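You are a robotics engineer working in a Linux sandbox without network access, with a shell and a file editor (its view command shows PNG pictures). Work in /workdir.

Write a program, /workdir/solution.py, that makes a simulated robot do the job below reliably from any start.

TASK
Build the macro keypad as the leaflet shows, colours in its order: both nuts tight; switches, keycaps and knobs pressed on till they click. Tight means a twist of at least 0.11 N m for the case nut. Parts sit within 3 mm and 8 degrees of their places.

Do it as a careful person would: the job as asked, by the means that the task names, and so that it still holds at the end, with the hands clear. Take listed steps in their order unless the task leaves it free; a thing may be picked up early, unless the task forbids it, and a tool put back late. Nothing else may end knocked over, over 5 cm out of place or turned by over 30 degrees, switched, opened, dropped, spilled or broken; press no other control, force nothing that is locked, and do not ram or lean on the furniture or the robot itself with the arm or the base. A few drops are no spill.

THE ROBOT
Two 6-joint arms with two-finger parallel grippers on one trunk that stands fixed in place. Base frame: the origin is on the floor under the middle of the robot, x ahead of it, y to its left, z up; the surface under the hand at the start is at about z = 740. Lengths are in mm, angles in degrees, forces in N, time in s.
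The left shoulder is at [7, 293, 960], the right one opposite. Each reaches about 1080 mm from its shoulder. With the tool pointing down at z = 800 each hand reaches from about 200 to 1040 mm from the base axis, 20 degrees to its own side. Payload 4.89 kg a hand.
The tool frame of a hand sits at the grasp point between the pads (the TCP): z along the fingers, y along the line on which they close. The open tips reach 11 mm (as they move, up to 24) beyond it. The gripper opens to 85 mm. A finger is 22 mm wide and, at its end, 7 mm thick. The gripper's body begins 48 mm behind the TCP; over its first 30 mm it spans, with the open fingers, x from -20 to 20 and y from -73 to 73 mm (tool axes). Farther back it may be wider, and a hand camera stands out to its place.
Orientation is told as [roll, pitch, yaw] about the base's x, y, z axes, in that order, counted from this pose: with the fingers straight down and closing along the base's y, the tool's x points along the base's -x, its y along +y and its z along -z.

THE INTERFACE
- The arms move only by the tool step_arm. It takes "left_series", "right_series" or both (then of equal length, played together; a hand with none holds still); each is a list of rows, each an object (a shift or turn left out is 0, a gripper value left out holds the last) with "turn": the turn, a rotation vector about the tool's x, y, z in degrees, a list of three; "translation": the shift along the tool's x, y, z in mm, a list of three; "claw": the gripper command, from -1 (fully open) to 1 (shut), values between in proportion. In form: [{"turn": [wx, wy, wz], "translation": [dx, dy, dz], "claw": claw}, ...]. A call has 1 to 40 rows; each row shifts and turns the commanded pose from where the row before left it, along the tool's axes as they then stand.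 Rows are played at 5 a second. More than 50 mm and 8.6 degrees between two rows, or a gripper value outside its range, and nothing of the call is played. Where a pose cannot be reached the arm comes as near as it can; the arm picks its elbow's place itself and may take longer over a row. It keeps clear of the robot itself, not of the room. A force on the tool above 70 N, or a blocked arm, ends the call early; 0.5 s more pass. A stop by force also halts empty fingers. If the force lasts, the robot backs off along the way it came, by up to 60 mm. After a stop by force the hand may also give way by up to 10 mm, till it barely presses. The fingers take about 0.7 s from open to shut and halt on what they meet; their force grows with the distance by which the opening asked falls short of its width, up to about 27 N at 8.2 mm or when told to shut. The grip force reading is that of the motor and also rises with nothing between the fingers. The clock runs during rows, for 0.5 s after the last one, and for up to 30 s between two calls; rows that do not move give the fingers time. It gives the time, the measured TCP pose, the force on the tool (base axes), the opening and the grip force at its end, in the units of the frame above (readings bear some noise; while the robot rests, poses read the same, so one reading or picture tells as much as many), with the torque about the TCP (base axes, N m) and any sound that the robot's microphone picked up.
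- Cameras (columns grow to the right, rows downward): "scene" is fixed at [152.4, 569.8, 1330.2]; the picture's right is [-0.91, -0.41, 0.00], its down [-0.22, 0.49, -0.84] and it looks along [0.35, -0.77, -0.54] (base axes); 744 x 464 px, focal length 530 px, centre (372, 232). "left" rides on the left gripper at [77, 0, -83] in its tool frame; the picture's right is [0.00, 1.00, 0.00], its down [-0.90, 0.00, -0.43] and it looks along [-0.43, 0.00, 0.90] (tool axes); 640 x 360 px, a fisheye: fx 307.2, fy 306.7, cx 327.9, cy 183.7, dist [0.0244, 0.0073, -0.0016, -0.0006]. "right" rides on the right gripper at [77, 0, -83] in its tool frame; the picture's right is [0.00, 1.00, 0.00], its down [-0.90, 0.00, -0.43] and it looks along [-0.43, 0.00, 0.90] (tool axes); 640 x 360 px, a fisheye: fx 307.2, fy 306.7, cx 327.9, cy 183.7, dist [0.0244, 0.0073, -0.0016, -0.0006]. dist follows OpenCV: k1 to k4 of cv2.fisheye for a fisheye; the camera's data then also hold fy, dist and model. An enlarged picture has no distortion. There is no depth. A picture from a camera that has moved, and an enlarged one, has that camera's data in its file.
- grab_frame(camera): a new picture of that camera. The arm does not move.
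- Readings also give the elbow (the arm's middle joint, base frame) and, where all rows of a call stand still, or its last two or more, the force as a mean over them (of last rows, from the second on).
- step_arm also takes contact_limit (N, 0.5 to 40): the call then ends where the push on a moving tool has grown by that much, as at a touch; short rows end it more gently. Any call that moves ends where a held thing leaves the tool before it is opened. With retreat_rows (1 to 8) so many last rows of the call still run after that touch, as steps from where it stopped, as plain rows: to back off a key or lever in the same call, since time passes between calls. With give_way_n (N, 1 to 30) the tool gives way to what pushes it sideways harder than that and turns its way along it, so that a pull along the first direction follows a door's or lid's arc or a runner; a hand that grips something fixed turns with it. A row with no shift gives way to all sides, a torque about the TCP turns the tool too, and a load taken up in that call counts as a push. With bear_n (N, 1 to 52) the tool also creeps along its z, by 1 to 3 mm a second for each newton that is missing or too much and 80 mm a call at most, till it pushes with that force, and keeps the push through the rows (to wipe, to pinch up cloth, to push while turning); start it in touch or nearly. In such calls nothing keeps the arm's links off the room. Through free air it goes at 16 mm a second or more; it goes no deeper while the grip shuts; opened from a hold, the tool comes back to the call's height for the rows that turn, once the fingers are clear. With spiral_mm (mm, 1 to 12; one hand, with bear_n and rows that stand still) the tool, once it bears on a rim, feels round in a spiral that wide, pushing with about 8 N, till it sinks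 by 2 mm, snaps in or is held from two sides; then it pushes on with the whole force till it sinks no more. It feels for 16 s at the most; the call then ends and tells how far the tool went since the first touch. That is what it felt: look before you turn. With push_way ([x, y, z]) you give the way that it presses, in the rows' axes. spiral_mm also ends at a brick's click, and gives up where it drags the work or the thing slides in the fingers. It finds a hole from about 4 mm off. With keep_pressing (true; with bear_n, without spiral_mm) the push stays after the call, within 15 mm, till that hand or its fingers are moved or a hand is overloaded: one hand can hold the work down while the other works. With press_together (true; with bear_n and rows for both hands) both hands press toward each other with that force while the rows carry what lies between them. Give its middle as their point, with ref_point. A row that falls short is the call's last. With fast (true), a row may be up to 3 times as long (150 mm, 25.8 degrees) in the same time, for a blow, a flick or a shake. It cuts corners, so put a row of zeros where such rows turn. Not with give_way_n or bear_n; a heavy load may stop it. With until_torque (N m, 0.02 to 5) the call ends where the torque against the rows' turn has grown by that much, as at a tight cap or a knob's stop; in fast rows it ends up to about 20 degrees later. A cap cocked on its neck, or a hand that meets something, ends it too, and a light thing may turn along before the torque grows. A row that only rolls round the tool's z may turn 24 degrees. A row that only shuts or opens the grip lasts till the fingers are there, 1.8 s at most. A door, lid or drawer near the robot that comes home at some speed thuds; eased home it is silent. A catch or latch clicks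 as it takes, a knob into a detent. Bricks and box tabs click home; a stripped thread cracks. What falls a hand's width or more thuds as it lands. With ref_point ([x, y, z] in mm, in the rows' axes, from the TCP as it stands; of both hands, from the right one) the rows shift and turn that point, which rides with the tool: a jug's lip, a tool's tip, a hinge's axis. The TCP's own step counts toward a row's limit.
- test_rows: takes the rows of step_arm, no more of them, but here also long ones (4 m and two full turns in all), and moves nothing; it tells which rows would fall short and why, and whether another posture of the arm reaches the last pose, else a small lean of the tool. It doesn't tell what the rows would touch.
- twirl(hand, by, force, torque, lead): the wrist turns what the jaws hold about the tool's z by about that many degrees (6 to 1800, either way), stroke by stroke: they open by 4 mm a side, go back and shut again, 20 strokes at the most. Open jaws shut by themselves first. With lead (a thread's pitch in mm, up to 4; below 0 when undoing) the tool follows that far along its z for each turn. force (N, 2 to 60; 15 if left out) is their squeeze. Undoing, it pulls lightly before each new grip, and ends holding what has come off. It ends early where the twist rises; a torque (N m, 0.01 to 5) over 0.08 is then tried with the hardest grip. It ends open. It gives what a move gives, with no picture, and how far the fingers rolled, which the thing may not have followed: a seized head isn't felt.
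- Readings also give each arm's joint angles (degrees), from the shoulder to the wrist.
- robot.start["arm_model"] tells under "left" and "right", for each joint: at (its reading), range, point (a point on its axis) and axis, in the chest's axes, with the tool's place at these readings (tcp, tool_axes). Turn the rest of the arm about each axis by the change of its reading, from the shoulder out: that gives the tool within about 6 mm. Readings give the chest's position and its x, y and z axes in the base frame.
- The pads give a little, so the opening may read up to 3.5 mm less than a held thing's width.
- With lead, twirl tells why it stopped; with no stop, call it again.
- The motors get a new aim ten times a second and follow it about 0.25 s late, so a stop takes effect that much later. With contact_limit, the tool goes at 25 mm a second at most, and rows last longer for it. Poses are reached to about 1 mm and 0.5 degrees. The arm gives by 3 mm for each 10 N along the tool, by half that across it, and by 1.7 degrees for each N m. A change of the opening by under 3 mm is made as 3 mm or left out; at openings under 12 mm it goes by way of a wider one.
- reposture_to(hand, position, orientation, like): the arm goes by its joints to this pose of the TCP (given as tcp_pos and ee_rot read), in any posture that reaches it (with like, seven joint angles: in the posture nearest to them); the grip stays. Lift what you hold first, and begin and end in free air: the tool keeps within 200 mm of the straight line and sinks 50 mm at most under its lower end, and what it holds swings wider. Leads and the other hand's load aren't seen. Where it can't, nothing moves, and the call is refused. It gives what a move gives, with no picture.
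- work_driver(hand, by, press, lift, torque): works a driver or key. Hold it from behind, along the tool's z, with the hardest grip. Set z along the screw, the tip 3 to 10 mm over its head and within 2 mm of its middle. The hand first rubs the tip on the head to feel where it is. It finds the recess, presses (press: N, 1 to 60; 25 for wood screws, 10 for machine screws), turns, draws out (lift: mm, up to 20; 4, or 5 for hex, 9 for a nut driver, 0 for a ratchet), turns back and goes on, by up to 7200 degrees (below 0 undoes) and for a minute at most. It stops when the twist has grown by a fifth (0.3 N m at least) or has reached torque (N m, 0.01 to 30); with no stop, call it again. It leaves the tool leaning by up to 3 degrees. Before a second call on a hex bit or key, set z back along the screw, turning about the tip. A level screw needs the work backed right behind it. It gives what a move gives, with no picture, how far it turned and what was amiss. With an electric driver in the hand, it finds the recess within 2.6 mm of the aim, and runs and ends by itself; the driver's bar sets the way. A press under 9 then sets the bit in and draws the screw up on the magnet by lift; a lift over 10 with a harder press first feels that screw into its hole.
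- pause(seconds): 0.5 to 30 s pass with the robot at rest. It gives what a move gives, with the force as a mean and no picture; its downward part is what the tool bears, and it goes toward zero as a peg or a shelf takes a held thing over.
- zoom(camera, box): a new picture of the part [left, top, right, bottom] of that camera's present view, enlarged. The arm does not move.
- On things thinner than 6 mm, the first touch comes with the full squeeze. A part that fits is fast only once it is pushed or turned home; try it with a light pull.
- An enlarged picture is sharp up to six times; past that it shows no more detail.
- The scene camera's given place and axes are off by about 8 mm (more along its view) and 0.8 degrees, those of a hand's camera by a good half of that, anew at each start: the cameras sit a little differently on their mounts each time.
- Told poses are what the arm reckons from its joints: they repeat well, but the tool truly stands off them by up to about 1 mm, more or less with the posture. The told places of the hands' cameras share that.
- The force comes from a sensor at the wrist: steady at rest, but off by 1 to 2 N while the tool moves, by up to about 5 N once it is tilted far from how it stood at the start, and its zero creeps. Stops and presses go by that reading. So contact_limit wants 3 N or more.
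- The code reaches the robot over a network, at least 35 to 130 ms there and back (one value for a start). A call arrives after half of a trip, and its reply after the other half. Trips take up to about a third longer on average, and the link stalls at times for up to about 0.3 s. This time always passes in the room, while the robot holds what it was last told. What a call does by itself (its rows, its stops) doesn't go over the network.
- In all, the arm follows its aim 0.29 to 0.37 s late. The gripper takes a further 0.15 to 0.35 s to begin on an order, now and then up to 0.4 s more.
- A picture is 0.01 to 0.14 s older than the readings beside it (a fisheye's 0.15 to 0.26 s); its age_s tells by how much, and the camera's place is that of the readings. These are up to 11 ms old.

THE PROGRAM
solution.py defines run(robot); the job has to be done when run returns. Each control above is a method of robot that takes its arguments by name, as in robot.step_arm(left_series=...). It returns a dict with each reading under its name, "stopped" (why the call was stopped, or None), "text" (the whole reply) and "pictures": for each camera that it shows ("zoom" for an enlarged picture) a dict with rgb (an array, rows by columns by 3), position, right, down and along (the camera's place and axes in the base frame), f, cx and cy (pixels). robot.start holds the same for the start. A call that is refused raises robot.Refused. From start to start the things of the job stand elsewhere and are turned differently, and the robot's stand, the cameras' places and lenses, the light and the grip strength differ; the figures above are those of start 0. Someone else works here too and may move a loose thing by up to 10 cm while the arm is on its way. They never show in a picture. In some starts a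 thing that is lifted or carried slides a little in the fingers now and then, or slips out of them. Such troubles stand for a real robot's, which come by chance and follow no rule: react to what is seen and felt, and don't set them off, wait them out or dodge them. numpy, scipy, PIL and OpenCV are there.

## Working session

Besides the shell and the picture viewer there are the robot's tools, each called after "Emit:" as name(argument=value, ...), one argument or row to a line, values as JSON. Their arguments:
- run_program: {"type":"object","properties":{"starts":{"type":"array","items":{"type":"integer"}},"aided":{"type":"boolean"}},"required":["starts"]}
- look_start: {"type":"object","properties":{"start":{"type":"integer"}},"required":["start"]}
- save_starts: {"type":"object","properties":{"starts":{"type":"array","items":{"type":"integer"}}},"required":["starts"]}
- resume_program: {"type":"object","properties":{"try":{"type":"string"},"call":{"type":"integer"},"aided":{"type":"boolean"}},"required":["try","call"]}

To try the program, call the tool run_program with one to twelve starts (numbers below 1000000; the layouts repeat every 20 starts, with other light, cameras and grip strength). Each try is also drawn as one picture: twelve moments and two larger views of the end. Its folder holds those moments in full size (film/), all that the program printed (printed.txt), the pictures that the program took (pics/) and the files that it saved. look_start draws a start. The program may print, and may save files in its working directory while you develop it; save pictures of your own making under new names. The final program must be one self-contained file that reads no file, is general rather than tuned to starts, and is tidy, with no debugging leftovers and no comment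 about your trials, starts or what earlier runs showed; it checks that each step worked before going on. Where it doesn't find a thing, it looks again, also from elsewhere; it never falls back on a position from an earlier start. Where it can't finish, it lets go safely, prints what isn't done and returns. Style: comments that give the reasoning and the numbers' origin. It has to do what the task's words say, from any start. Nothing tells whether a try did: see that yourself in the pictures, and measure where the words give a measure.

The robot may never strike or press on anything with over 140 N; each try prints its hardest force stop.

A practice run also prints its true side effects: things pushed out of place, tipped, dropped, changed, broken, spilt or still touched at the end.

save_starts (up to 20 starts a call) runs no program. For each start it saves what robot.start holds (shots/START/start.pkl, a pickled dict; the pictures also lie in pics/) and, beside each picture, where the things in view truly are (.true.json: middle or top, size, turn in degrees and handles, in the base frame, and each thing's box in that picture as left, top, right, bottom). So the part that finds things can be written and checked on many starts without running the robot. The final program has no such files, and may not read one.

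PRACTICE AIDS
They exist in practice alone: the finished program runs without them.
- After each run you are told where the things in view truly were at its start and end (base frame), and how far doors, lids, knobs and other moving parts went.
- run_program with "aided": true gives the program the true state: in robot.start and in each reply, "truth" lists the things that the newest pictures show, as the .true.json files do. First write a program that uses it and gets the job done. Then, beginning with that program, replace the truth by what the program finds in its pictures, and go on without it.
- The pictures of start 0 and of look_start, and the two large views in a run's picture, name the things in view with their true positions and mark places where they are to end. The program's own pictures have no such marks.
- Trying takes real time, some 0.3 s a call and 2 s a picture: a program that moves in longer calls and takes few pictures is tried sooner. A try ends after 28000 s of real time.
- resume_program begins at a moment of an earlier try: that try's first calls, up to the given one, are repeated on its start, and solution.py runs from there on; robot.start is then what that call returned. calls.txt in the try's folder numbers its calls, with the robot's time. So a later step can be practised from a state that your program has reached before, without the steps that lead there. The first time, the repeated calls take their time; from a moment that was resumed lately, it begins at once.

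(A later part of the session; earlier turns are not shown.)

```bash
cd /workdir && cat src/40_hand.py src/55_moving.py
```

```text
# ---------------------------------------------------------------------------------------------
# A hand: its form, its reach, its moves and its camera. The gripper's sizes were measured in
# pictures of it; the arm's come from robot.start["arm_model"].
# ---------------------------------------------------------------------------------------------

FULL_WIDTH = 85.2
CAMERA_TILT = 25.5
MOUNT = Pose([76.8, 0, -83.1], turn(Y * -CAMERA_TILT) @ turn(Z * 90))  # the camera in the tool frame, as told
ARM_BASE = np.array([60, 420, 0])  # the left arm's, from the chest
REST = np.array([420, 500, 1050])  # where the left hand waits while the other works
SHARED_Y = 265  # how far a hand may cross to the other's side; the camera then passes the waiting hand
ARM_OFFSET, ARM_LENGTH, WRIST_LINK, TOOL_LENGTH, WRIST_RADIUS = 134, 817, 100, 242, 55


def tip_depth(width):
    """How far the tips reach beyond the TCP: they swing on links of 57.5 mm."""
    return np.sqrt(57.49 ** 2 - (width / 2 - 5.7) ** 2) - 33


@functools.lru_cache(None)
def fingers(width):
    """The fingers' shape in the tool frame, at an opening in whole mm."""
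    tip, solids = tip_depth(width), []
    for side in (1, -1):
        def y(*beyond):
            return side * (width / 2 + np.array(beyond))
        pad = box((-11, 11), y(0, 6.5), (tip, tip - 37))
        holder = [box((-7.5, 7.5), y(6.5, 11), [tip - 6.5]), box((-7.5, 7.5), y(6.5, 13), (tip - 12, tip - 40))]
        links = [box((-14, 14), y(0, 13), [tip - 37]), box((-14, 14), y(0, 30), (tip - 47, tip - 55)),
                 box((-20, 20), (side * 10, side * 73), (-62, -72))]
        solids += [[pad], holder, links]
    return Shape(solids)


@functools.lru_cache(None)
def gripper(width):
    """The fingers with all that is behind them."""
    body = [box((-20, 20), (-37, 37), [-60]), circle(37.5, -100), circle(40, -190)]
    plug = box((-54, -30), (-18, 18), (-85, -122))
    camera = [box([x], (-15, 15), [z]) for x, z in ((89, -85), (99, -106), (63, -94), (73, -120))]
    return Shape([[solid] for solid in fingers(width).solids] + [body, [plug], camera])


def finger_edges(width):
    """Points on the pads' outline as the hand's camera sees it.

    Gives them with the outline's direction and with the direction away from the black gripper.
    """
    tip, lines = tip_depth(width), []
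    for s in (1, -1):
        y = s * (width / 2 + 0.02)
        lines += [((11, y + s * 1.5, tip - 3.17), (11, y + s * 5.5, tip - 3.17), Z, 5),
                  ((11, y + s * 6.48, tip - 4), (11, y + s * 6.48, tip - 7), s * Y, 3),
                  ((6, y, tip + 0.35), (-6, y, tip + 0.35), -s * Y, 6),
                  ((-11, y, tip - 6), (-11, y, tip - 34), -s * Y, 14),
                  ((-11, y + s * 0.8, tip - 37), (-11, y + s * 2.2, tip - 37), -Z, 3)]
    rows = [(point, unit(np.subtract(b, a)), out) for a, b, out, count in lines for point in np.linspace(a, b, count)]
    return [np.array(column) for column in zip(*rows)]


def fit_mount(views, widths):
    """Where the camera truly sits, from pictures of the fingers, and the share of edges met."""
    def mount(x):
        return MOUNT * Pose(x[:3], turn(x[3:]))

    def seen(view, x):
        return View(None, view.f, view.centre, mount(x))

    def outward(view, x, points, directions, out):
        uv, normal = seen(view, x).normals(points, directions)
        return uv, normal * np.sign(((seen(view, x).project(points + 0.1 * out) - uv) * normal).sum(1))[:, None]

    models = [finger_edges(width) for width in widths]
    greys = [view.rgb.mean(2).astype(np.float32) for view in views]
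    # First every shift of up to 13 mm, for the most steps from dark to bright across the outline.
    shifts, score = box(*[np.arange(-13, 14.0)] * 3), 0
    for view, grey, model in zip(views, greys, models):
        normal = outward(view, np.zeros(6), *model)[1]
        uv = seen(view, np.zeros(6)).project(model[0] - (shifts @ MOUNT.R.T)[:, None])
        image = cv2.GaussianBlur(np.log(grey + 10), (0, 0), 2)
        score = score + np.clip(sample(image, uv + 3 * normal) - sample(image, uv - 3 * normal), -0.5, 0.5).sum(1)
    x = np.r_[shifts[np.argmax(score)], 0, 0, 0]
    for span in (7, 4, 2.5):
        found = []
        for view, grey, model in zip(views, greys, models):
            uv, normal = outward(view, x, *model)
            k = np.arange(-span - 1, span + 1.01, 0.5)
            profile = sample(cv2.GaussianBlur(grey, (0, 0), 1), uv[:, None] + normal[:, None] * k[:, None])
            rise = profile[:, 2:] - profile[:, :-2]
            best = np.clip(np.argmax(rise, 1), 1, rise.shape[1] - 2)
            offset, height, peaked = peak_of(rise, best)
            found.append((uv + normal * (k[best + 1] + 0.5 * offset)[:, None], normal, peaked & (height > 3)))

        def errors(x):
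            return np.concatenate([((seen(view, x).project(model[0]) - uv) * normal).sum(1) * good
                                   for view, model, (uv, normal, good) in zip(views, models, found)] + [0.3 * x[3:]])
        x = least_squares(errors, x, loss="cauchy", f_scale=span / 8).x
    met = (np.abs(errors(x)[:-3]) < 0.7) & np.concatenate([good for _, _, good in found])
    # The fingers' sizes fix the fit only up to a constant; this one makes views from all sides agree.
    return mount(x + [0, -0.15, -0.7, -0.12, 0, 0]), met.mean()


def fit_swivel(mount, shape, pose, views):
    """The mount turned about the TCP till views from all sides agree on a level shape, and the quality.

    This is the one way in which the fingers alone leave it loose, by about half a degree.
    """
    def effects(view, points, pull):
        yaw, swivel = np.cross(points - pose.p, pull)[:, 2], np.cross(pull, points - tools[view].p) @ tools[view].R
        return np.c_[pull[:, :2], np.radians(yaw), np.radians(swivel)]

    tools = {view: view.camera * mount.inverse() for view in views}
    moved = np.zeros(6)
    for reach in (3, 2, 1.5, 1, 0.7, 0.5, 0.5):
        step, quality = edge_step(shape, pose, views, reach, effects, (10, 10, 10, 0.4, 0.8, 0.4), moved)
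        moved += step
        pose = pose.turned(turn(Z * step[2]), pose.p).shifted([*step[:2], 0])
        mount = Pose(R=turn(step[3:])) * mount
        for view in views:
            view.camera = tools[view] * mount
    return mount, quality


class Hand:
    def __init__(self, robot, side):
        self.robot, self.side, self.sign = robot, side, 1 if side == "left" else -1
        self.base = robot.start["chest position"] + ARM_BASE * [1, self.sign, 1]
        self.rest = Pose(REST * [1, self.sign, 1], DOWN)
        self.mount, self.white = MOUNT, np.ones(3)
        self.thing = self.hold = None  # what it holds, and that thing's pose in the tool frame
        self.grip_width = self.clicks = 0
        self.read(robot.start)
        self.aim = self.pose  # the commanded pose, from which the next row goes on

    def read(self, reply):
        self.stopped = reply.get("stopped") or ""
        self.clicks += any(sound in reply.get("text", "").partition("heard")[2] for sound in ("snap", "click"))
        turned = Rotation.from_euler("xyz", reply[self.side + "_ee_rot"], degrees=True).as_matrix()
        self.pose = Pose(reply[self.side + "_tcp_pos"], turned @ DOWN)
        self.width = reply[self.side + "_width"]
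        self.force = np.array(reply[self.side + "_force"])

    # Reach

    def arm_axes(self, p, z):
        """The wrist's centre, the arm's sideways axis and the axis of the wrist's middle joint."""
        wrist = p - TOOL_LENGTH * z
        out = wrist - self.base
        heading = np.arctan2(out[1], out[0]) + self.sign * np.arcsin(min(1, ARM_OFFSET / np.hypot(*out[:2])))
        across = np.array([-np.sin(heading), np.cos(heading), 0])
        return wrist, across, unit(np.cross(z, across))

    def unrolled(self, p, z):
        """The tool's axes with the last joint at zero."""
        x = -self.arm_axes(p, z)[2]
        return np.c_[x, np.cross(z, x), z]

    def roll(self, pose):
        return Pose(R=self.unrolled(pose.p, pose.R[:, 2]).T @ pose.R).yaw

    def wrist_points(self, pose):
        wrist, across, middle = self.arm_axes(pose.p, pose.R[:, 2])
        inner = wrist - WRIST_LINK * middle
        return np.array([wrist, inner, inner + self.sign * ARM_OFFSET * across])

    def reaches(self, pose):
        """With some way left to each limit.

        These are the arm's own base (met at a stretch of 140), the stretched arm, the straight
        wrist, the roll's end at 175, and the other arm as it waits (met 255 from its base).
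        """
        across = self.arm_axes(pose.p, pose.R[:, 2])[1]
        stretch = np.linalg.norm(self.wrist_points(pose)[2] - self.base)
        return (160 < stretch < ARM_LENGTH - 10 and abs(pose.R[:, 2] @ across) < 0.93 and abs(self.roll(pose)) < 168
                and self.sign * pose.p[1] > -SHARED_Y and np.linalg.norm(pose.p[:2] - self.base[:2] * [1, -1]) > 300)

    # Moves

    def way(self, start, goal, step=45):
        """Poses along a straight line, one for each row. The roll never goes round its far end."""
        tilt = turn_vector(turn_onto(start.R[:, 2], goal.R[:, 2]))
        first, last = self.roll(start), self.roll(goal)
        count = max(1, int(np.ceil(np.linalg.norm(goal.p - start.p) / step)))
        while True:
            poses = []
            for t in np.arange(1, count + 1) / count:
                p, z = start.p + t * (goal.p - start.p), turn(t * tilt) @ start.R[:, 2]
                poses.append(Pose(p, self.unrolled(p, z) @ turn(Z * (first + t * (last - first)))))
            largest = max(np.linalg.norm(turn_vector(a.R.T @ b.R)) for a, b in zip([start] + poses, poses))
            if largest < 8.3:
                return poses
            count = max(count + 1, int(count * largest / 8.3))

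    def rows(self, poses, width=None):
        rows = []
        for pose in poses:
            step = self.aim.inverse() * pose
            rows.append({"translation": step.p.tolist(), "turn": turn_vector(step.R).tolist()})
            self.aim = pose
        if width is not None:  # the opening is nearly linear in the command; these points are measured
            rows[0]["claw"] = float(np.interp(width, (0, 17.2, 30.4, 42.4, 64.3, FULL_WIDTH),
                                              (1, 0.6, 0.3, 0, -0.5, -1)))
        return rows

    def settle(self):
        """Keeps the aim true to where the arm says that it is."""
        off, turned = self.pose.p - self.aim.p, turn_vector(self.pose.R @ self.aim.R.T)
        if np.linalg.norm(off) > 2.5 or np.linalg.norm(turned) > 1:
            self.aim = self.pose
        elif np.linalg.norm(self.force) < 3:  # the arm scatters by 0.3 mm, so only a share is taken over
            self.aim = Pose(self.aim.p + 0.4 * off, turn(0.4 * turned) @ self.aim.R)

    def call(self, control, **arguments):
        try:
            return getattr(self.robot, control)(**arguments)
        except self.robot.Refused as refusal:
            self.aim = self.pose
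            raise Trouble(f"{control} was refused: {refusal}")

    def play(self, rows, **options):
        self.read(self.call("step_arm", **{self.side + "_series": rows}, **options))
        if "the measured one" in self.stopped:
            self.aim = self.pose
        elif self.stopped or "bear_n" in options:  # the aim ends as far along the tool as it got
            self.aim = self.aim.shifted(self.aim.R[:, 2] * (self.aim.inverse()(self.pose.p))[2])
        self.settle()
        if self.thing and self.width < self.grip_width - 3:
            thing, self.thing = self.thing, None
            self.set_width(0)
            if self.width < 1.5:
                raise Trouble(f"the {thing} left the fingers")
            self.thing, self.grip_width = thing, self.width
            raise Trouble(f"the {thing} has turned in the fingers")

    def follow(self, poses, width=None):
        """Goes through free air; the last rows stand still, so that the arm catches up."""
        poses, stops = poses + 2 * poses[-1:], 0
        while poses:
            leg, poses = poses[:40], poses[40:]
            self.play(self.rows(leg, width))
            if self.stopped:
                stops += 1
                if "left the tool" not in self.stopped or stops > 2:
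                    raise Trouble(f"the {self.side} arm was stopped: {self.stopped}")
                # Something came free that only touched the fingers, or what is held is still there.
                k = np.argmin([np.linalg.norm(pose.p - self.pose.p) for pose in leg])
                poses = self.way(self.aim, leg[k]) + leg[k:] + poses

    def move(self, goal, width=None, step=45):
        self.follow(self.way(self.aim, goal, step), width)

    def feel_to(self, goal, step):
        """Goes slowly along the tool and stops at a touch. Gives the way that is left.

        A jolt of the arm or some rubbing stops it too, but then it gets farther at the next go.
        """
        if np.linalg.norm(goal.p - self.pose.p) > 30 * step:
            raise Trouble(f"the {self.side} arm didn't get to where it was sent")
        left = np.inf
        for _ in range(6):
            self.play(self.rows(self.way(self.aim, goal, step) + [goal]), contact_limit=5)
            before, left = left, self.way_to(goal)
            if not self.stopped or left < 2 or before - left < 1:
                break
        return left

    def way_to(self, goal):
        """How far ahead of the tool a pose lies."""
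        return float(self.pose.inverse()(goal.p)[2])

    def press(self, force):
        """Pushes along the tool for a second."""
        self.play([{}] * 5, bear_n=force)

    def set_width(self, width):
        self.play(self.rows([self.aim], width))
        if self.stopped:  # a rebound of the fingers counts as a loss and ends the call
            self.play(self.rows([self.aim], width))

    def let_go(self, gap):
        self.thing = None
        self.set_width(min(FULL_WIDTH, self.width + 2 * gap))

    # Camera

    def zoom(self, u, v, half):
        """Enlarges a square of the camera's frame, as near to a pixel as the frame allows."""
        u, v = np.clip((u, v), half, (640 - half, 360 - half)).tolist()
        picture = self.call("zoom", camera=self.side, box=[u - half, v - half, u + half, v + half])["pictures"]["zoom"]
        blockers = [(fingers(round(self.width)), self.pose)]
        if self.thing:
            blockers.append((self.thing.kind, self.pose * self.hold))
        # The tool's reading is steadier than the camera's told place. Pixel centres lie at halves.
        return View(np.float32(picture["rgb"] / self.white), picture["f"],
                    (picture["cx"] - 0.5, picture["cy"] - 0.5), self.pose * self.mount, blockers)

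    def look(self, point, size):
        """An enlarged picture about `size` mm wide around a point."""
        ray = (self.pose * self.mount).inverse()(point)
        off_axis = np.radians(angle(ray, Z))
        uv = np.array([327.9, 183.7]) + 307 * off_axis * (1 + 0.0244 * off_axis ** 2) * unit(ray[:2])
        return self.zoom(*uv, min(179, round(307 * np.arctan(size / 2 / np.linalg.norm(ray)))))

    def calibrate(self):
        """Finds the camera's true place from the fingers; they need a bright ground behind them."""
        views, widths = [], []
        for width in (FULL_WIDTH, 42.4):
            self.set_width(width)
            views.append(self.zoom(328, 290, 160))
            widths.append(self.width)
        self.mount, met = fit_mount(views, widths)
        return met


# ---------------------------------------------------------------------------------------------
# Getting about over the bench, and looking it over.
# ---------------------------------------------------------------------------------------------

TRAVEL_Z = 850  # the tips, and what they hold, then pass 35 mm over the tallest part
SURVEY_Z = 1050  # from here a picture shows 300 mm of the bench, and a part is 30 pixels wide
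HOVER = 45  # this far back from a grasp the camera sees the part past the fingers
WRIST_BALL = (WRIST_RADIUS + 10) * unit(box(*[(-1, 0, 1)] * 3))


class Mover:
    def __init__(self, robot):
        self.robot, self.bench = robot, Bench()
        self.hands = [Hand(robot, "left"), Hand(robot, "right")]

    def skin(self, hand, pose, width):
        """Points on the gripper and the wrist."""
        return np.vstack([pose(gripper(round(width)).cloud)] + [p + WRIST_BALL for p in hand.wrist_points(pose)])

    def raised(self, hand, pose, height):
        """The pose at that height at least, moved toward the arm's base or away till it is in reach."""
        pose = pose.shifted(Z * max(0, height - pose.p[2]))
        inward = unit((hand.base - pose.p) * [1, 1, 0])
        moved = (pose.shifted(inward * by) for by in sorted(range(-100, 400, 10), key=abs))
        return next(filter(hand.reaches, moved), pose)

    def is_free(self, hand, pose, width):
        """Whether hand and load keep a finger's breadth from everything."""
        points = self.skin(hand, pose, width)
        if hand.thing:
            points = np.vstack([points, (pose * hand.hold)(hand.thing.kind.cloud)])
        return points[:, 2].min() > MAT_Z + 12 and self.bench.room(points, 13) > 12 and self.bench.clutter_depth(points) < 0

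    def travel(self, hand, goal, width=None):
        """To a pose in free air: straight if it is near, else up, across as low as is free, and down."""
        self.make_way(hand)
        start, widest = hand.aim, max(hand.width, width or 0)
        near = np.linalg.norm(goal.p - start.p) < 120
        for height in [0] * int(near) + [TRAVEL_Z, 880, 920, 980]:
            first, last = (self.raised(hand, pose, height) for pose in (start, goal))
            if all(self.is_free(hand, pose, widest) for pose in hand.way(first, last, 25)):
                break
        poses = []
        for a, b in ((start, first), (first, last), (last, goal)):
            if np.linalg.norm(a.p - b.p) > 1 or b is last:
                poses += [a] * bool(poses) + hand.way(a, b)  # a still row keeps the corner square
        hand.follow(poses, width)

    def park(self, hand):
        if np.linalg.norm(hand.aim.p - hand.rest.p) > 10:
            self.go_high(hand, hand.rest)

    def go_high(self, hand, goal, width=None):
        """Straight up to over the rags and the leaflet's middle first."""
        if hand.aim.p[2] < 920:
            hand.move(self.raised(hand, hand.aim, 980))
        hand.move(goal, width)

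    def make_way(self, hand):
        for other in self.hands:
            if other is not hand:
                self.park(other)

    def station(self, hand, camera):
        """The pose, fingers down, that brings the camera nearest to a point at the survey's height."""
        return self.raised(hand, Pose([camera[0] + MOUNT.p[0], camera[1], SURVEY_Z], DOWN), SURVEY_Z)

    def get_ready(self):
        """Finds the case, and the cameras' colour casts and true places."""
        views = []
        for x in (480, 640, 340):
            for hand in self.hands:
                self.go_high(hand, self.station(hand, (x, 190 * hand.sign - 50)))
                view = hand.zoom(328, 180, 179)
                if len(views) < 2:  # most of what it shows is grey
                    colours = view.rgb[::8, ::8].reshape(-1, 3) + 2
                    hand.white = np.median(colours / colours.mean(1, keepdims=True), axis=0)
                    view.rgb = np.float32(view.rgb / hand.white)
                views.append(view)
            self.bench.keypad.pose, quality = find_large(CASE, views, np.array([x + 160, -50, 0]), MAT_Z, (260, 400))
            if quality > 0.2:
                break
        else:
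            raise Trouble("the case can't be seen")
        for hand in self.hands:
            # Pitched like this, the fingers stand out against the pale mat beside the case.
            for x, y in ((-20, 210), (20, 250), (-60, 170)):
                place = self.bench.keypad.pose.p + [x, y * hand.sign, 0]
                self.go_high(hand, self.raised(hand, Pose(place, turn(Y * CAMERA_TILT) @ DOWN), 930))
                if hand.calibrate() > 0.65:
                    break
            else:
                raise Trouble(f"the {hand.side} camera doesn't show the fingers")
        for hand in self.hands:
            self.true_up(hand)

    def true_up(self, hand):
        """Looks at the case from all sides, which shows the rest of the camera's error."""
        case, views = self.bench.keypad, []
        stands = [self.raised(hand, Pose(case.pose.p, turn(Z * yaw) @ DOWN) * Pose((-45, y, 0)), 930)
                  for yaw, y in ((0, 70), (0, -70), (90, 0), (180, 0), (270, 0))]
        self.make_way(hand)
        for stand in sorted(filter(hand.reaches, stands), key=hand.roll):
            self.go_high(hand, stand, FULL_WIDTH)
            views += self.views_of(hand, CASE, case.pose)
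        pose = find_large(CASE, views, case.pose.p, MAT_Z, 30)[0]
        mount, quality = fit_swivel(hand.mount, CASE, pose, views)
        if quality > 0.4:  # else the fingers' word stands, which is good enough with more feeling around
            hand.mount = mount

    def views_of(self, hand, kind, pose, size=None):
        ends = (-65, 65) if kind.radius > 100 else (0,)
        return [hand.look(pose(kind.middle + Y * y), size or min(170, 2 * kind.radius + 45)) for y in ends]

    def survey(self, attempt=0):
        """Looks over the whole bench in three rows, then at the keypad; each attempt from other places."""
        middle = self.bench.keypad.pose.p
        shift = [(0, 0), (-35, 35), (45, -35), (-60, -25)][attempt % 4]
        views = []

        def look_from(hand, camera):
            self.go_high(hand, self.station(hand, camera), FULL_WIDTH)
            views.extend(hand.look(camera + [75, y, 0], 310) for y in (-105, 105))

        for x, hand in itertools.product((135, -45, -230), self.hands):
            look_from(hand, middle + np.r_[np.add((x, 195 * hand.sign), shift), 0])
        hand = self.hands[attempt % 2]
        self.make_way(hand)
        look_from(hand, middle - X * 55)
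        self.bench.read(views, middle + X * 20)

    def picture_keypad(self, hand):
        """The keypad in its own frame, always seen from the same place and so in the same light."""
        keypad = self.bench.keypad
        self.travel(hand, self.raised(hand, Pose(keypad.pose.p + [42, 0, 175], DOWN), TRAVEL_Z), 40)
        view = hand.look(keypad.middle, 340)
        pose = fit_keypad(self.bench.face, keypad.pose, [view], keypad.middle)[0]
        return sample(view.tone(2), view.project(pose(KEYPAD_FIELD)))

    def read_leaflet(self):
        """The order of the caps' colours. A reading counts if it names each colour once."""
        picture = self.bench.leaflet((23, -90, 39))
        for back, hand in itertools.product((120, 170, 220), reversed(self.hands)):
            self.make_way(hand)
            self.go_high(hand, self.station(hand, picture - X * back))
            colours = leaflet_colours(self.bench.leaflet, hand.look(picture, 240))
            if sorted(colours) == sorted(CAP_HUES):
                return colours
        raise Trouble("the leaflet can't be read")
```

```bash
cd /workdir && cat src/60_handling.py
```

```text
# ---------------------------------------------------------------------------------------------
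# Handling: choosing a grasp, looking closely, picking up, and setting a part down elsewhere.
# A choice has a cost; one point is about as bad as losing a millimetre of room.
# ---------------------------------------------------------------------------------------------

class Grasp(NamedTuple):
    hand: Hand
    tool: Pose  # in the thing's frame
    width: float
    gap: float = 4  # on each side, before the fingers close


class Fitting(NamedTuple):
    """How a part is held on its way into the keypad, and what it meets there."""
    width: float
    tips: float  # how far above the part's foot the fingertips stay
    places: list  # where the fingers may take it, the best first
    yaws: tuple  # of the closing line, from the part's y
    rim: float  # the height above its seat at which it sticks if it misses
    stop: float  # the height above its seat at which lowering ends if it has gone in


MIDDLE, ASIDE = [(0, 0)], [(0, 0), (2.5, 0), (-2.5, 0)]  # a finger is wider than the key pitch
FITTINGS = {
    # The pockets leave no room for fingers: these two drop in from where the tips reach the tray.
    # Closing fingers rebound, and ride up over a wide part unless they overlap it by 6 mm or so.
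    WEIGHT: Fitting(56, 3, [(x, 0) for x in (0, 5, -5)], (0,), 10.2, 7.6),
    BATTERY: Fitting(46, 3, [(x, 0) for x in (0, 5, -5)], (0, 180), 10.2, 7.6),
    # The board fills the tray, so it is held by a shaft, with the pads bearing its long end.
    BOARD: Fitting(6, 11.1, SHAFTS, (0, 180), 17.8, 0.3),
    PLATE: Fitting(44, 2, [(0, y) for y in (0, 30, -30, 60, -60)], (90, -90), 16.2, 2.4),
    NUT: Fitting(17.8, 8, MIDDLE, (0,), 8.2, 6),
    SWITCH: Fitting(14, 9.8, ASIDE, (0,), 8, 1.6),
    CAP: Fitting(18, 1.5, ASIDE, (0,), 3.8, 2.1),
    KNOB: Fitting(19.6, 5, MIDDLE, (0,), 9.7, 1),
}


def likenesses(kind):
    """The turns after which a part is the same again."""
    return [Pose(R=turn(Z * yaw)) for yaw in range(0, 360, kind.period or 15)]


def upright_holds(kind):
    """(cost, tool pose in the part's frame) for the holds in which it can be built in."""
    fitting = FITTINGS[kind]
    return [(0.5 * k, Pose([*place, fitting.tips + tip_depth(fitting.width)], turn(Z * yaw) @ DOWN))
            for k, place in enumerate(fitting.places) for yaw in fitting.yaws]


def web_holds():
    """(cost, tool pose, width) for holds on the plate that need no room beside it.

    A corner of each finger reaches 5 mm into a key hole, and they close on the web between the two.
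    From its underside they lean with the camera low, which leaves them the way to turn it over.
    """
    web = np.r_[np.mean(KEYS[-2:], axis=0), 3]
    return [(10, face * Pose(web - R @ [-11 * side, 0, tip_depth(5)], R), 5)
            for face, side, lean in ((Pose(), 1, 44), (PLATE.flip, -1, -48))
            for R in (turn(Z * yaw) @ turn(Y * lean) @ DOWN for yaw in (0, 180))]


def any_holds(thing):
    """(cost, tool pose in the part's frame, width) for all holds on a part, however it lies."""
    kind, down = thing.kind, -thing.pose.R[2]
    closings = [turn(Z * yaw) @ Y for yaw in range(0, 360, 90 if kind.period else 10)] + [Z, -Z]
    for y in closings:
        if abs(y @ down) > (0.72 if kind.period or abs(y[2]) else 0.2):
            continue
        width = np.ptp(kind.points @ y)
        for lean in range(-35, 36, 7):
            z = turn(y * lean) @ unit(down - y * (y @ down))
            R = np.c_[np.cross(y, z), y, z]
            for beyond, aside in itertools.product((4.5, 2.5, 0.5), (0, 3, -3, 6, -6)):
                cost = 0.05 * angle(z, down) + 10 * abs(y @ down) + (4.5 - beyond) + 0.4 * abs(aside) + 5 * abs(y[2])
                if width < 70 and angle(z, down) < 48:
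                    yield cost, Pose(kind.middle + R @ [aside, 0, beyond - tip_depth(width)], R), width


def best_slant(kind, tool, width):
    """How far to slant the tool, camera up, so that a part in this hold is set down best.

    Gives a cost with it: most for each further regrasp, and some for what is left to gravity.
    """
    base = np.ptp(kind.solids[0][np.abs(kind.solids[0][:, 2]) < 0.1, 0]) / 2
    tipping = np.degrees(np.arctan(base / kind.middle[2]))  # from a greater tilt it falls onto its side
    options = []
    for slant in range(-28, 65, 4):  # past 64 degrees the gripper's plug meets the bench
        axes = turn(Y * slant) @ DOWN
        part = Pose(R=axes) * tool.inverse()
        spare = (fingers(round(width)).points @ axes[2]).min() - part(kind.points)[:, 2].min()
        if spare > 1.8:
            if part.tilt <= (0.6 * tipping if kind in SMALL else tipping - 5):
                options.append((0.2 * part.tilt + 0.03 * abs(slant), slant))
            elif kind.radius < 100 and 75 < part.tilt < (110 if kind in SMALL else 100):  # on its side, half way
                options.append((60 + 0.2 * abs(part.tilt - 88) + 0.03 * abs(slant), slant))
    return min(options, default=(np.inf, 0))


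class Handler(Mover):
    def __init__(self, robot):
        super().__init__(robot)
        self.misses = []  # for each grasp that failed: the tool's pose, and where the part lay

    def misses_at(self, thing):
        return sum(np.linalg.norm(place - thing.middle) < 12 for _, place in self.misses)

    def risk(self, hand, pose, width, without=None):
        """The cost of a tool pose and of the straight way into it; infinite if it can't be had."""
        if not (hand.reaches(pose) and hand.reaches(pose.back(HOVER + 15))):
            return np.inf
        points = self.skin(hand, pose, width)
        if pose.R[2, 2] > -0.97:
            points = np.vstack([points - pose.R[:, 2] * by for by in (0, 15, 30)])
        room = self.bench.room(points, 6, without)
        if room < 0.5:
            return np.inf
        repeats = sum(np.linalg.norm(miss.p - pose.p) < 8 and angle(miss.R[:, 2], pose.R[:, 2]) < 10
                      and abs(miss.R[:, 1] @ pose.R[:, 1]) > 0.93 for miss, _ in self.misses)
        across = max(0, -hand.sign * pose.p[1] - 150)  # far on the other side, the other hand does better
        return (12 / room + 0.5 * max(0, self.bench.clutter_depth(points) + 4) + 15 * repeats
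                + 0.005 * abs(hand.roll(pose)) + 0.03 * across)

    def grasp_risk(self, thing, grasp):
        """With a little more for a long way or turn, so that the hand at work is kept."""
        hand, pose = grasp.hand, thing.pose * grasp.tool
        effort = 0.005 * (np.linalg.norm(hand.aim.p - pose.p) + abs(hand.roll(pose) - hand.roll(hand.aim)))
        return self.risk(hand, pose, grasp.width + 2 * grasp.gap) + effort

    def plan_seat(self, kind, grasp, seat):
        """Of the like poses at a seat (in the case's frame), the one with most room, and its cost."""
        def risk(place):
            lifted = place.shifted(Z * FITTINGS[kind].stop * (kind not in SMALL))
            tool = self.bench.keypad.pose * lifted * grasp.tool
            return sum(self.risk(grasp.hand, tool, grasp.width + extra) for extra in (0, 6)) / 2
        return cheapest([(0, seat * like) for like in likenesses(kind)], risk)

    def plan_direct(self, thing, seat):
        """The best grasp that takes a part straight to its seat (or None), and its cost."""
        steep = thing.pose.tilt > (3 if thing.kind in SMALL else 25)
        if steep or self.bench.lying_on(thing) or self.misses_at(thing) % 4 > 1:  # after two misses, try another way
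            return None, np.inf
        width, options = FITTINGS[thing.kind].width, []
        for hand, (cost, tool) in itertools.product(self.hands, upright_holds(thing.kind)):
            cost += self.plan_seat(thing.kind, Grasp(hand, tool, width), seat)[1]
            options += [(cost, Grasp(hand, like * tool, width, gap)) for like in likenesses(thing.kind) for gap in (4, 2)]
        return cheapest(options, lambda grasp: self.grasp_risk(thing, grasp))

    def plan_look(self, thing):
        """A grasp of the air over a part, from before which it can be looked at."""
        options = []
        for hand, lean, yaw, lift in itertools.product(self.hands, (0, 25, 45, -25), range(0, 360, 45), (0, 30, 60)):
            outward = turn(unit(np.cross(thing.middle - hand.base, Z)) * lean)  # a leaning tool reaches farther
            tool = Pose(thing.middle + Z * lift, outward @ turn(Z * yaw) @ DOWN)
            options.append((0.1 * lift + 0.3 * abs(lean), Grasp(hand, thing.pose.inverse() * tool, 20)))
        grasp = cheapest(options, lambda grasp: self.grasp_risk(thing, grasp))[0]
        if grasp is None:
            raise Trouble(f"the {thing} is out of reach")
        return grasp

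    def plan_relay(self, thing):
        """The best grasp for setting a part down elsewhere, upright if it can be (or None)."""
        kind = thing.kind
        holds = [] if kind is BOARD else web_holds() if kind is PLATE else list(any_holds(thing))
        if thing.pose.tilt < 55:
            holds += [(cost, like * tool, FITTINGS[kind].width)
                      for cost, tool in upright_holds(kind) for like in likenesses(kind)]
        options = []
        for cost, tool, width in holds:
            if (thing.pose * tool)(fingers(round(width)).points)[:, 2].min() > TABLE_Z + 1:
                cost += best_slant(kind, tool, width)[0]
                options += [(cost, Grasp(hand, tool, width, gap)) for hand in self.hands for gap in (4, 2)]
        return cheapest(options, lambda grasp: self.grasp_risk(thing, grasp))[0]

    def plan_setting_down(self, thing, grasp, near):
        """A tool pose that sets the part down at a free place near a point, where both hands reach."""
        kind, hand = thing.kind, grasp.hand
        slant = best_slant(kind, grasp.tool, grasp.width)[1]
        axes = [turn(Z * yaw) @ turn(Y * slant) @ DOWN @ grasp.tool.R.T for yaw in range(0, 360, 30)]
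        options = []
        if kind in SMALL:  # the room around it doesn't depend on its turn
            places = [(kind.resting(R, pose(kind.middle), pose.p[2]), room)
                      for pose, room in self.bench.free_places(kind, np.eye(3)) for R in axes]
        else:
            places = [place for R in axes[::3] for place in self.bench.free_places(kind, R)]
        for pose, room in places:
            middle = pose(kind.middle)
            far = max(np.linalg.norm((middle - each.base)[:2]) for each in self.hands) > 860
            far |= abs(middle[1]) > SHARED_Y - 30
            options.append((0.02 * np.linalg.norm(middle - near) + 150 / room + 10 * far, pose * grasp.tool))
        tool = cheapest(options, lambda tool: self.risk(hand, tool, grasp.width + 12))[0]
        if tool is None:
            raise Trouble(f"there is no free place for the {thing}")
        return tool

    def plan_nudge(self, thing):
        """A level stroke of the shut fingers: the hand, the pose at which it meets the part, and the shift.

        A part that hangs on the rim of its pocket is pushed downhill, any other into the open.
        """
        def risk(stroke):
            hand, touch, shift = stroke
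            return self.risk(hand, touch.shifted(-3 * unit(shift)), 0) + self.risk(hand, touch.shifted(shift), 0, thing)

        outline = thing.pose(thing.kind.cloud) - thing.middle
        shifts = []
        for shift in circle(15, 0):
            moved = outline[outline[:, 2] > 0] + thing.middle + shift
            room = min(self.bench.room(moved, 15, thing), -self.bench.clutter_depth(moved * [1, 1, 0]))
            shifts.append((10 + 60 / max(1, room), shift))
        normal = thing.pose.R[:, 2]
        if thing.kind not in SMALL and self.bench.over_keypad(thing.middle) and abs(normal[2]) < 0.998:
            shifts.append((0, 5 * unit(normal * normal[2] * [1, 1, 0])))
        options = []
        for (cost, shift), tips in itertools.product(shifts, np.arange(-2, outline[:, 2].max() - 1.5, 2)):
            way = unit(shift)
            before = outline[(outline[:, 2] > tips) & (np.abs(outline @ np.cross(Z, way)) < 8)]
            if len(before):  # the narrow side of the fingers, 11 mm from their middle, does the pushing
                p = thing.middle + way * ((before @ way).min() - 11) + Z * (tips + tip_depth(0))
                options += [(cost + 0.3 * tips, (hand, Pose(p, np.c_[x, np.cross(-Z, x), -Z]), shift))
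                            for hand in self.hands for x in (way, -way)]
        return cheapest(options, risk)[0]

    # Looking closely

    def approach(self, thing, grasp):
        """Looks at a part from above and then from before the grasp, and fits its pose anew."""
        hand, width = grasp.hand, grasp.width + 2 * grasp.gap
        hover = (thing.pose * grasp.tool).back(HOVER)
        level = turn_onto(hover.R[:, 2], -Z) @ hover.R
        spot = thing.pose(grasp.tool.p * [1, 1, 0])
        stands = [(cost + 2 * (R is not level) + 0.05 * (z - TRAVEL_Z), Pose(spot, R) * Pose((x, y, spot[2] - z)))
                  for cost, x, y in ((0, -55, 0), (2, -20, 65), (2, -20, -65))
                  for z in (TRAVEL_Z, 890, 940) for R in (level, hover.R)]
        above = cheapest(stands, lambda pose: 0 if hand.reaches(pose) and self.is_free(hand, pose, width) else np.inf)[0]
        views = []
        for pose in (above or self.raised(hand, hover, 940), hover):
            self.travel(hand, pose, width)
            views += self.views_of(hand, thing.kind, thing.pose)
        for view in views:
            view.blockers += [(other.kind, other.pose) for other in self.bench.things
                              if other is not thing and other.kind not in SMALL]
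        self.measure(thing, views)

    def measure(self, thing, views):
        kind, floors = thing.kind, self.bench.supports(thing.middle)
        if kind in SMALL:
            pose, score = fit_small(kind, views, thing.middle, floors, closely=True)
            there = score > 1.12 and (kind is not CAP or cap_colour(pose, views) == thing.colour)
        else:
            pose, quality = fit_large(kind, thing.pose, views, floors)
            there = quality > 0.45 - 0.1 * min(2, self.bench.doubts(thing))  # less if a new survey insists
        if not there:
            self.bench.phantoms.append(thing)
            raise Trouble(f"the {thing} isn't where it was")
        thing.pose = pose

    # Picking up and setting down

    def reach_for(self, thing, grasp):
        """Brings the open fingers round a part."""
        hand, goal = grasp.hand, thing.pose * grasp.tool
        self.travel(hand, goal.back(HOVER), grasp.width + 2 * grasp.gap)
        self.misses.append((goal, thing.middle))  # until it has worked
        if hand.feel_to(goal, 5) > 2:
            raise Trouble(f"the fingers touched something on their way to the {thing}")

    def pick(self, thing, grasp):
        hand, goal = grasp.hand, thing.pose * grasp.tool
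        self.reach_for(thing, grasp)
        hand.set_width(0)
        if not -3.5 < hand.width - grasp.width < 2.5:  # the pads give by up to 3.5 mm
            trouble = Trouble(f"the fingers closed to {hand.width:.0f} mm at the {thing}")
            hand.set_width(max(hand.width + 6, grasp.width + 2 * grasp.gap))  # lest they lift what they caught
            raise trouble
        self.misses.pop()
        self.bench.things.remove(thing)
        self.bench.uncovered |= thing.kind is BOARD and thing.pose.p[2] > MAT_Z + 4
        hand.thing, hand.grip_width = thing, hand.width
        off = goal.inverse()(hand.pose.p) * [1, 0, 1]  # along y the fingers have centred the part
        hand.hold = grasp.tool.inverse().shifted(-off)
        hand.move(hand.aim.shifted(Z * HOVER), step=20)

    def relay(self, thing):
        """Moves a part that was just looked at to a free place, or else the part next to it.

        Tells whether there was a way to do either.
        """
        grasp = self.plan_relay(thing)
        if grasp is None:
            outline = thing.pose(thing.kind.cloud)
            gaps = [(other.kind.distance(other.pose, outline, 25), other) for other in self.bench.things if other is not thing]
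            neighbour = cheapest([pair for pair in gaps if pair[0] < 25],
                                 lambda other: 0 if self.plan_relay(other) else np.inf)[0]
            return neighbour is not None and self.move_aside(neighbour)
        tool = self.plan_setting_down(thing, grasp, thing.middle)
        self.pick(thing, grasp)
        self.set_down(grasp.hand, tool)
        return True

    def move_aside(self, thing):
        self.approach(thing, self.plan_relay(thing) or self.plan_look(thing))
        return self.plan_relay(thing) is not None and self.relay(thing)

    def nudge(self, thing):
        """Pushes a part that can't be taken where it lies."""
        stroke = self.plan_nudge(thing)
        if stroke is None:
            raise Trouble(f"there is no room to take or to push the {thing}")
        hand, touch, shift = stroke
        start = touch.shifted(-3 * unit(shift))
        self.misses.append((start, thing.middle))  # if it stays there, the next stroke is another
        self.travel(hand, start.back(HOVER), 0)
        if hand.feel_to(start, 5) > 2:
            raise Trouble(f"the fingers touched something on their way to the {thing}")
        hand.play(hand.rows(hand.way(start, touch.shifted(shift), 2) + 2 * [touch.shifted(shift)]), contact_limit=4)
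        thing.pose = thing.pose.shifted((hand.pose.p - touch.p) * [1, 1, 0])
        hand.aim = hand.pose
        clear = hand.aim.shifted(-3 * unit(shift))
        hand.follow([clear, clear] + hand.way(clear, clear.back(HOVER), 20))

    def set_down(self, hand, tool):
        thing = hand.thing
        self.travel(hand, tool.shifted(Z * HOVER))
        for height, step in ((8, 5), (-0.3, 2)):
            hand.feel_to(tool.shifted(Z * height), step)
        thing.pose = hand.pose * hand.hold
        hand.let_go(4 if thing.kind is PLATE else 6)  # the fingers may be in its holes
        self.bench.things.append(thing)
        if thing.kind is PLATE and thing.pose.tilt > 45:  # rising fingers would push it back over its edge
            hand.move(hand.aim.shifted(-25 * unit(hand.aim.R[:, 2] * [1, 1, 0])), step=3)
        hand.move(hand.aim.back(HOVER), step=20)
        if thing.pose.tilt < 75:  # it tips over its lowest edge onto its foot
            edge = min(thing.pose(thing.kind.points), key=lambda point: point[2])
            thing.pose = thing.pose.turned(turn_onto(thing.pose.R[:, 2], Z), edge)
            thing.pose = thing.kind.resting(thing.pose.R, thing.middle, self.bench.floors(thing.middle)[0])
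```

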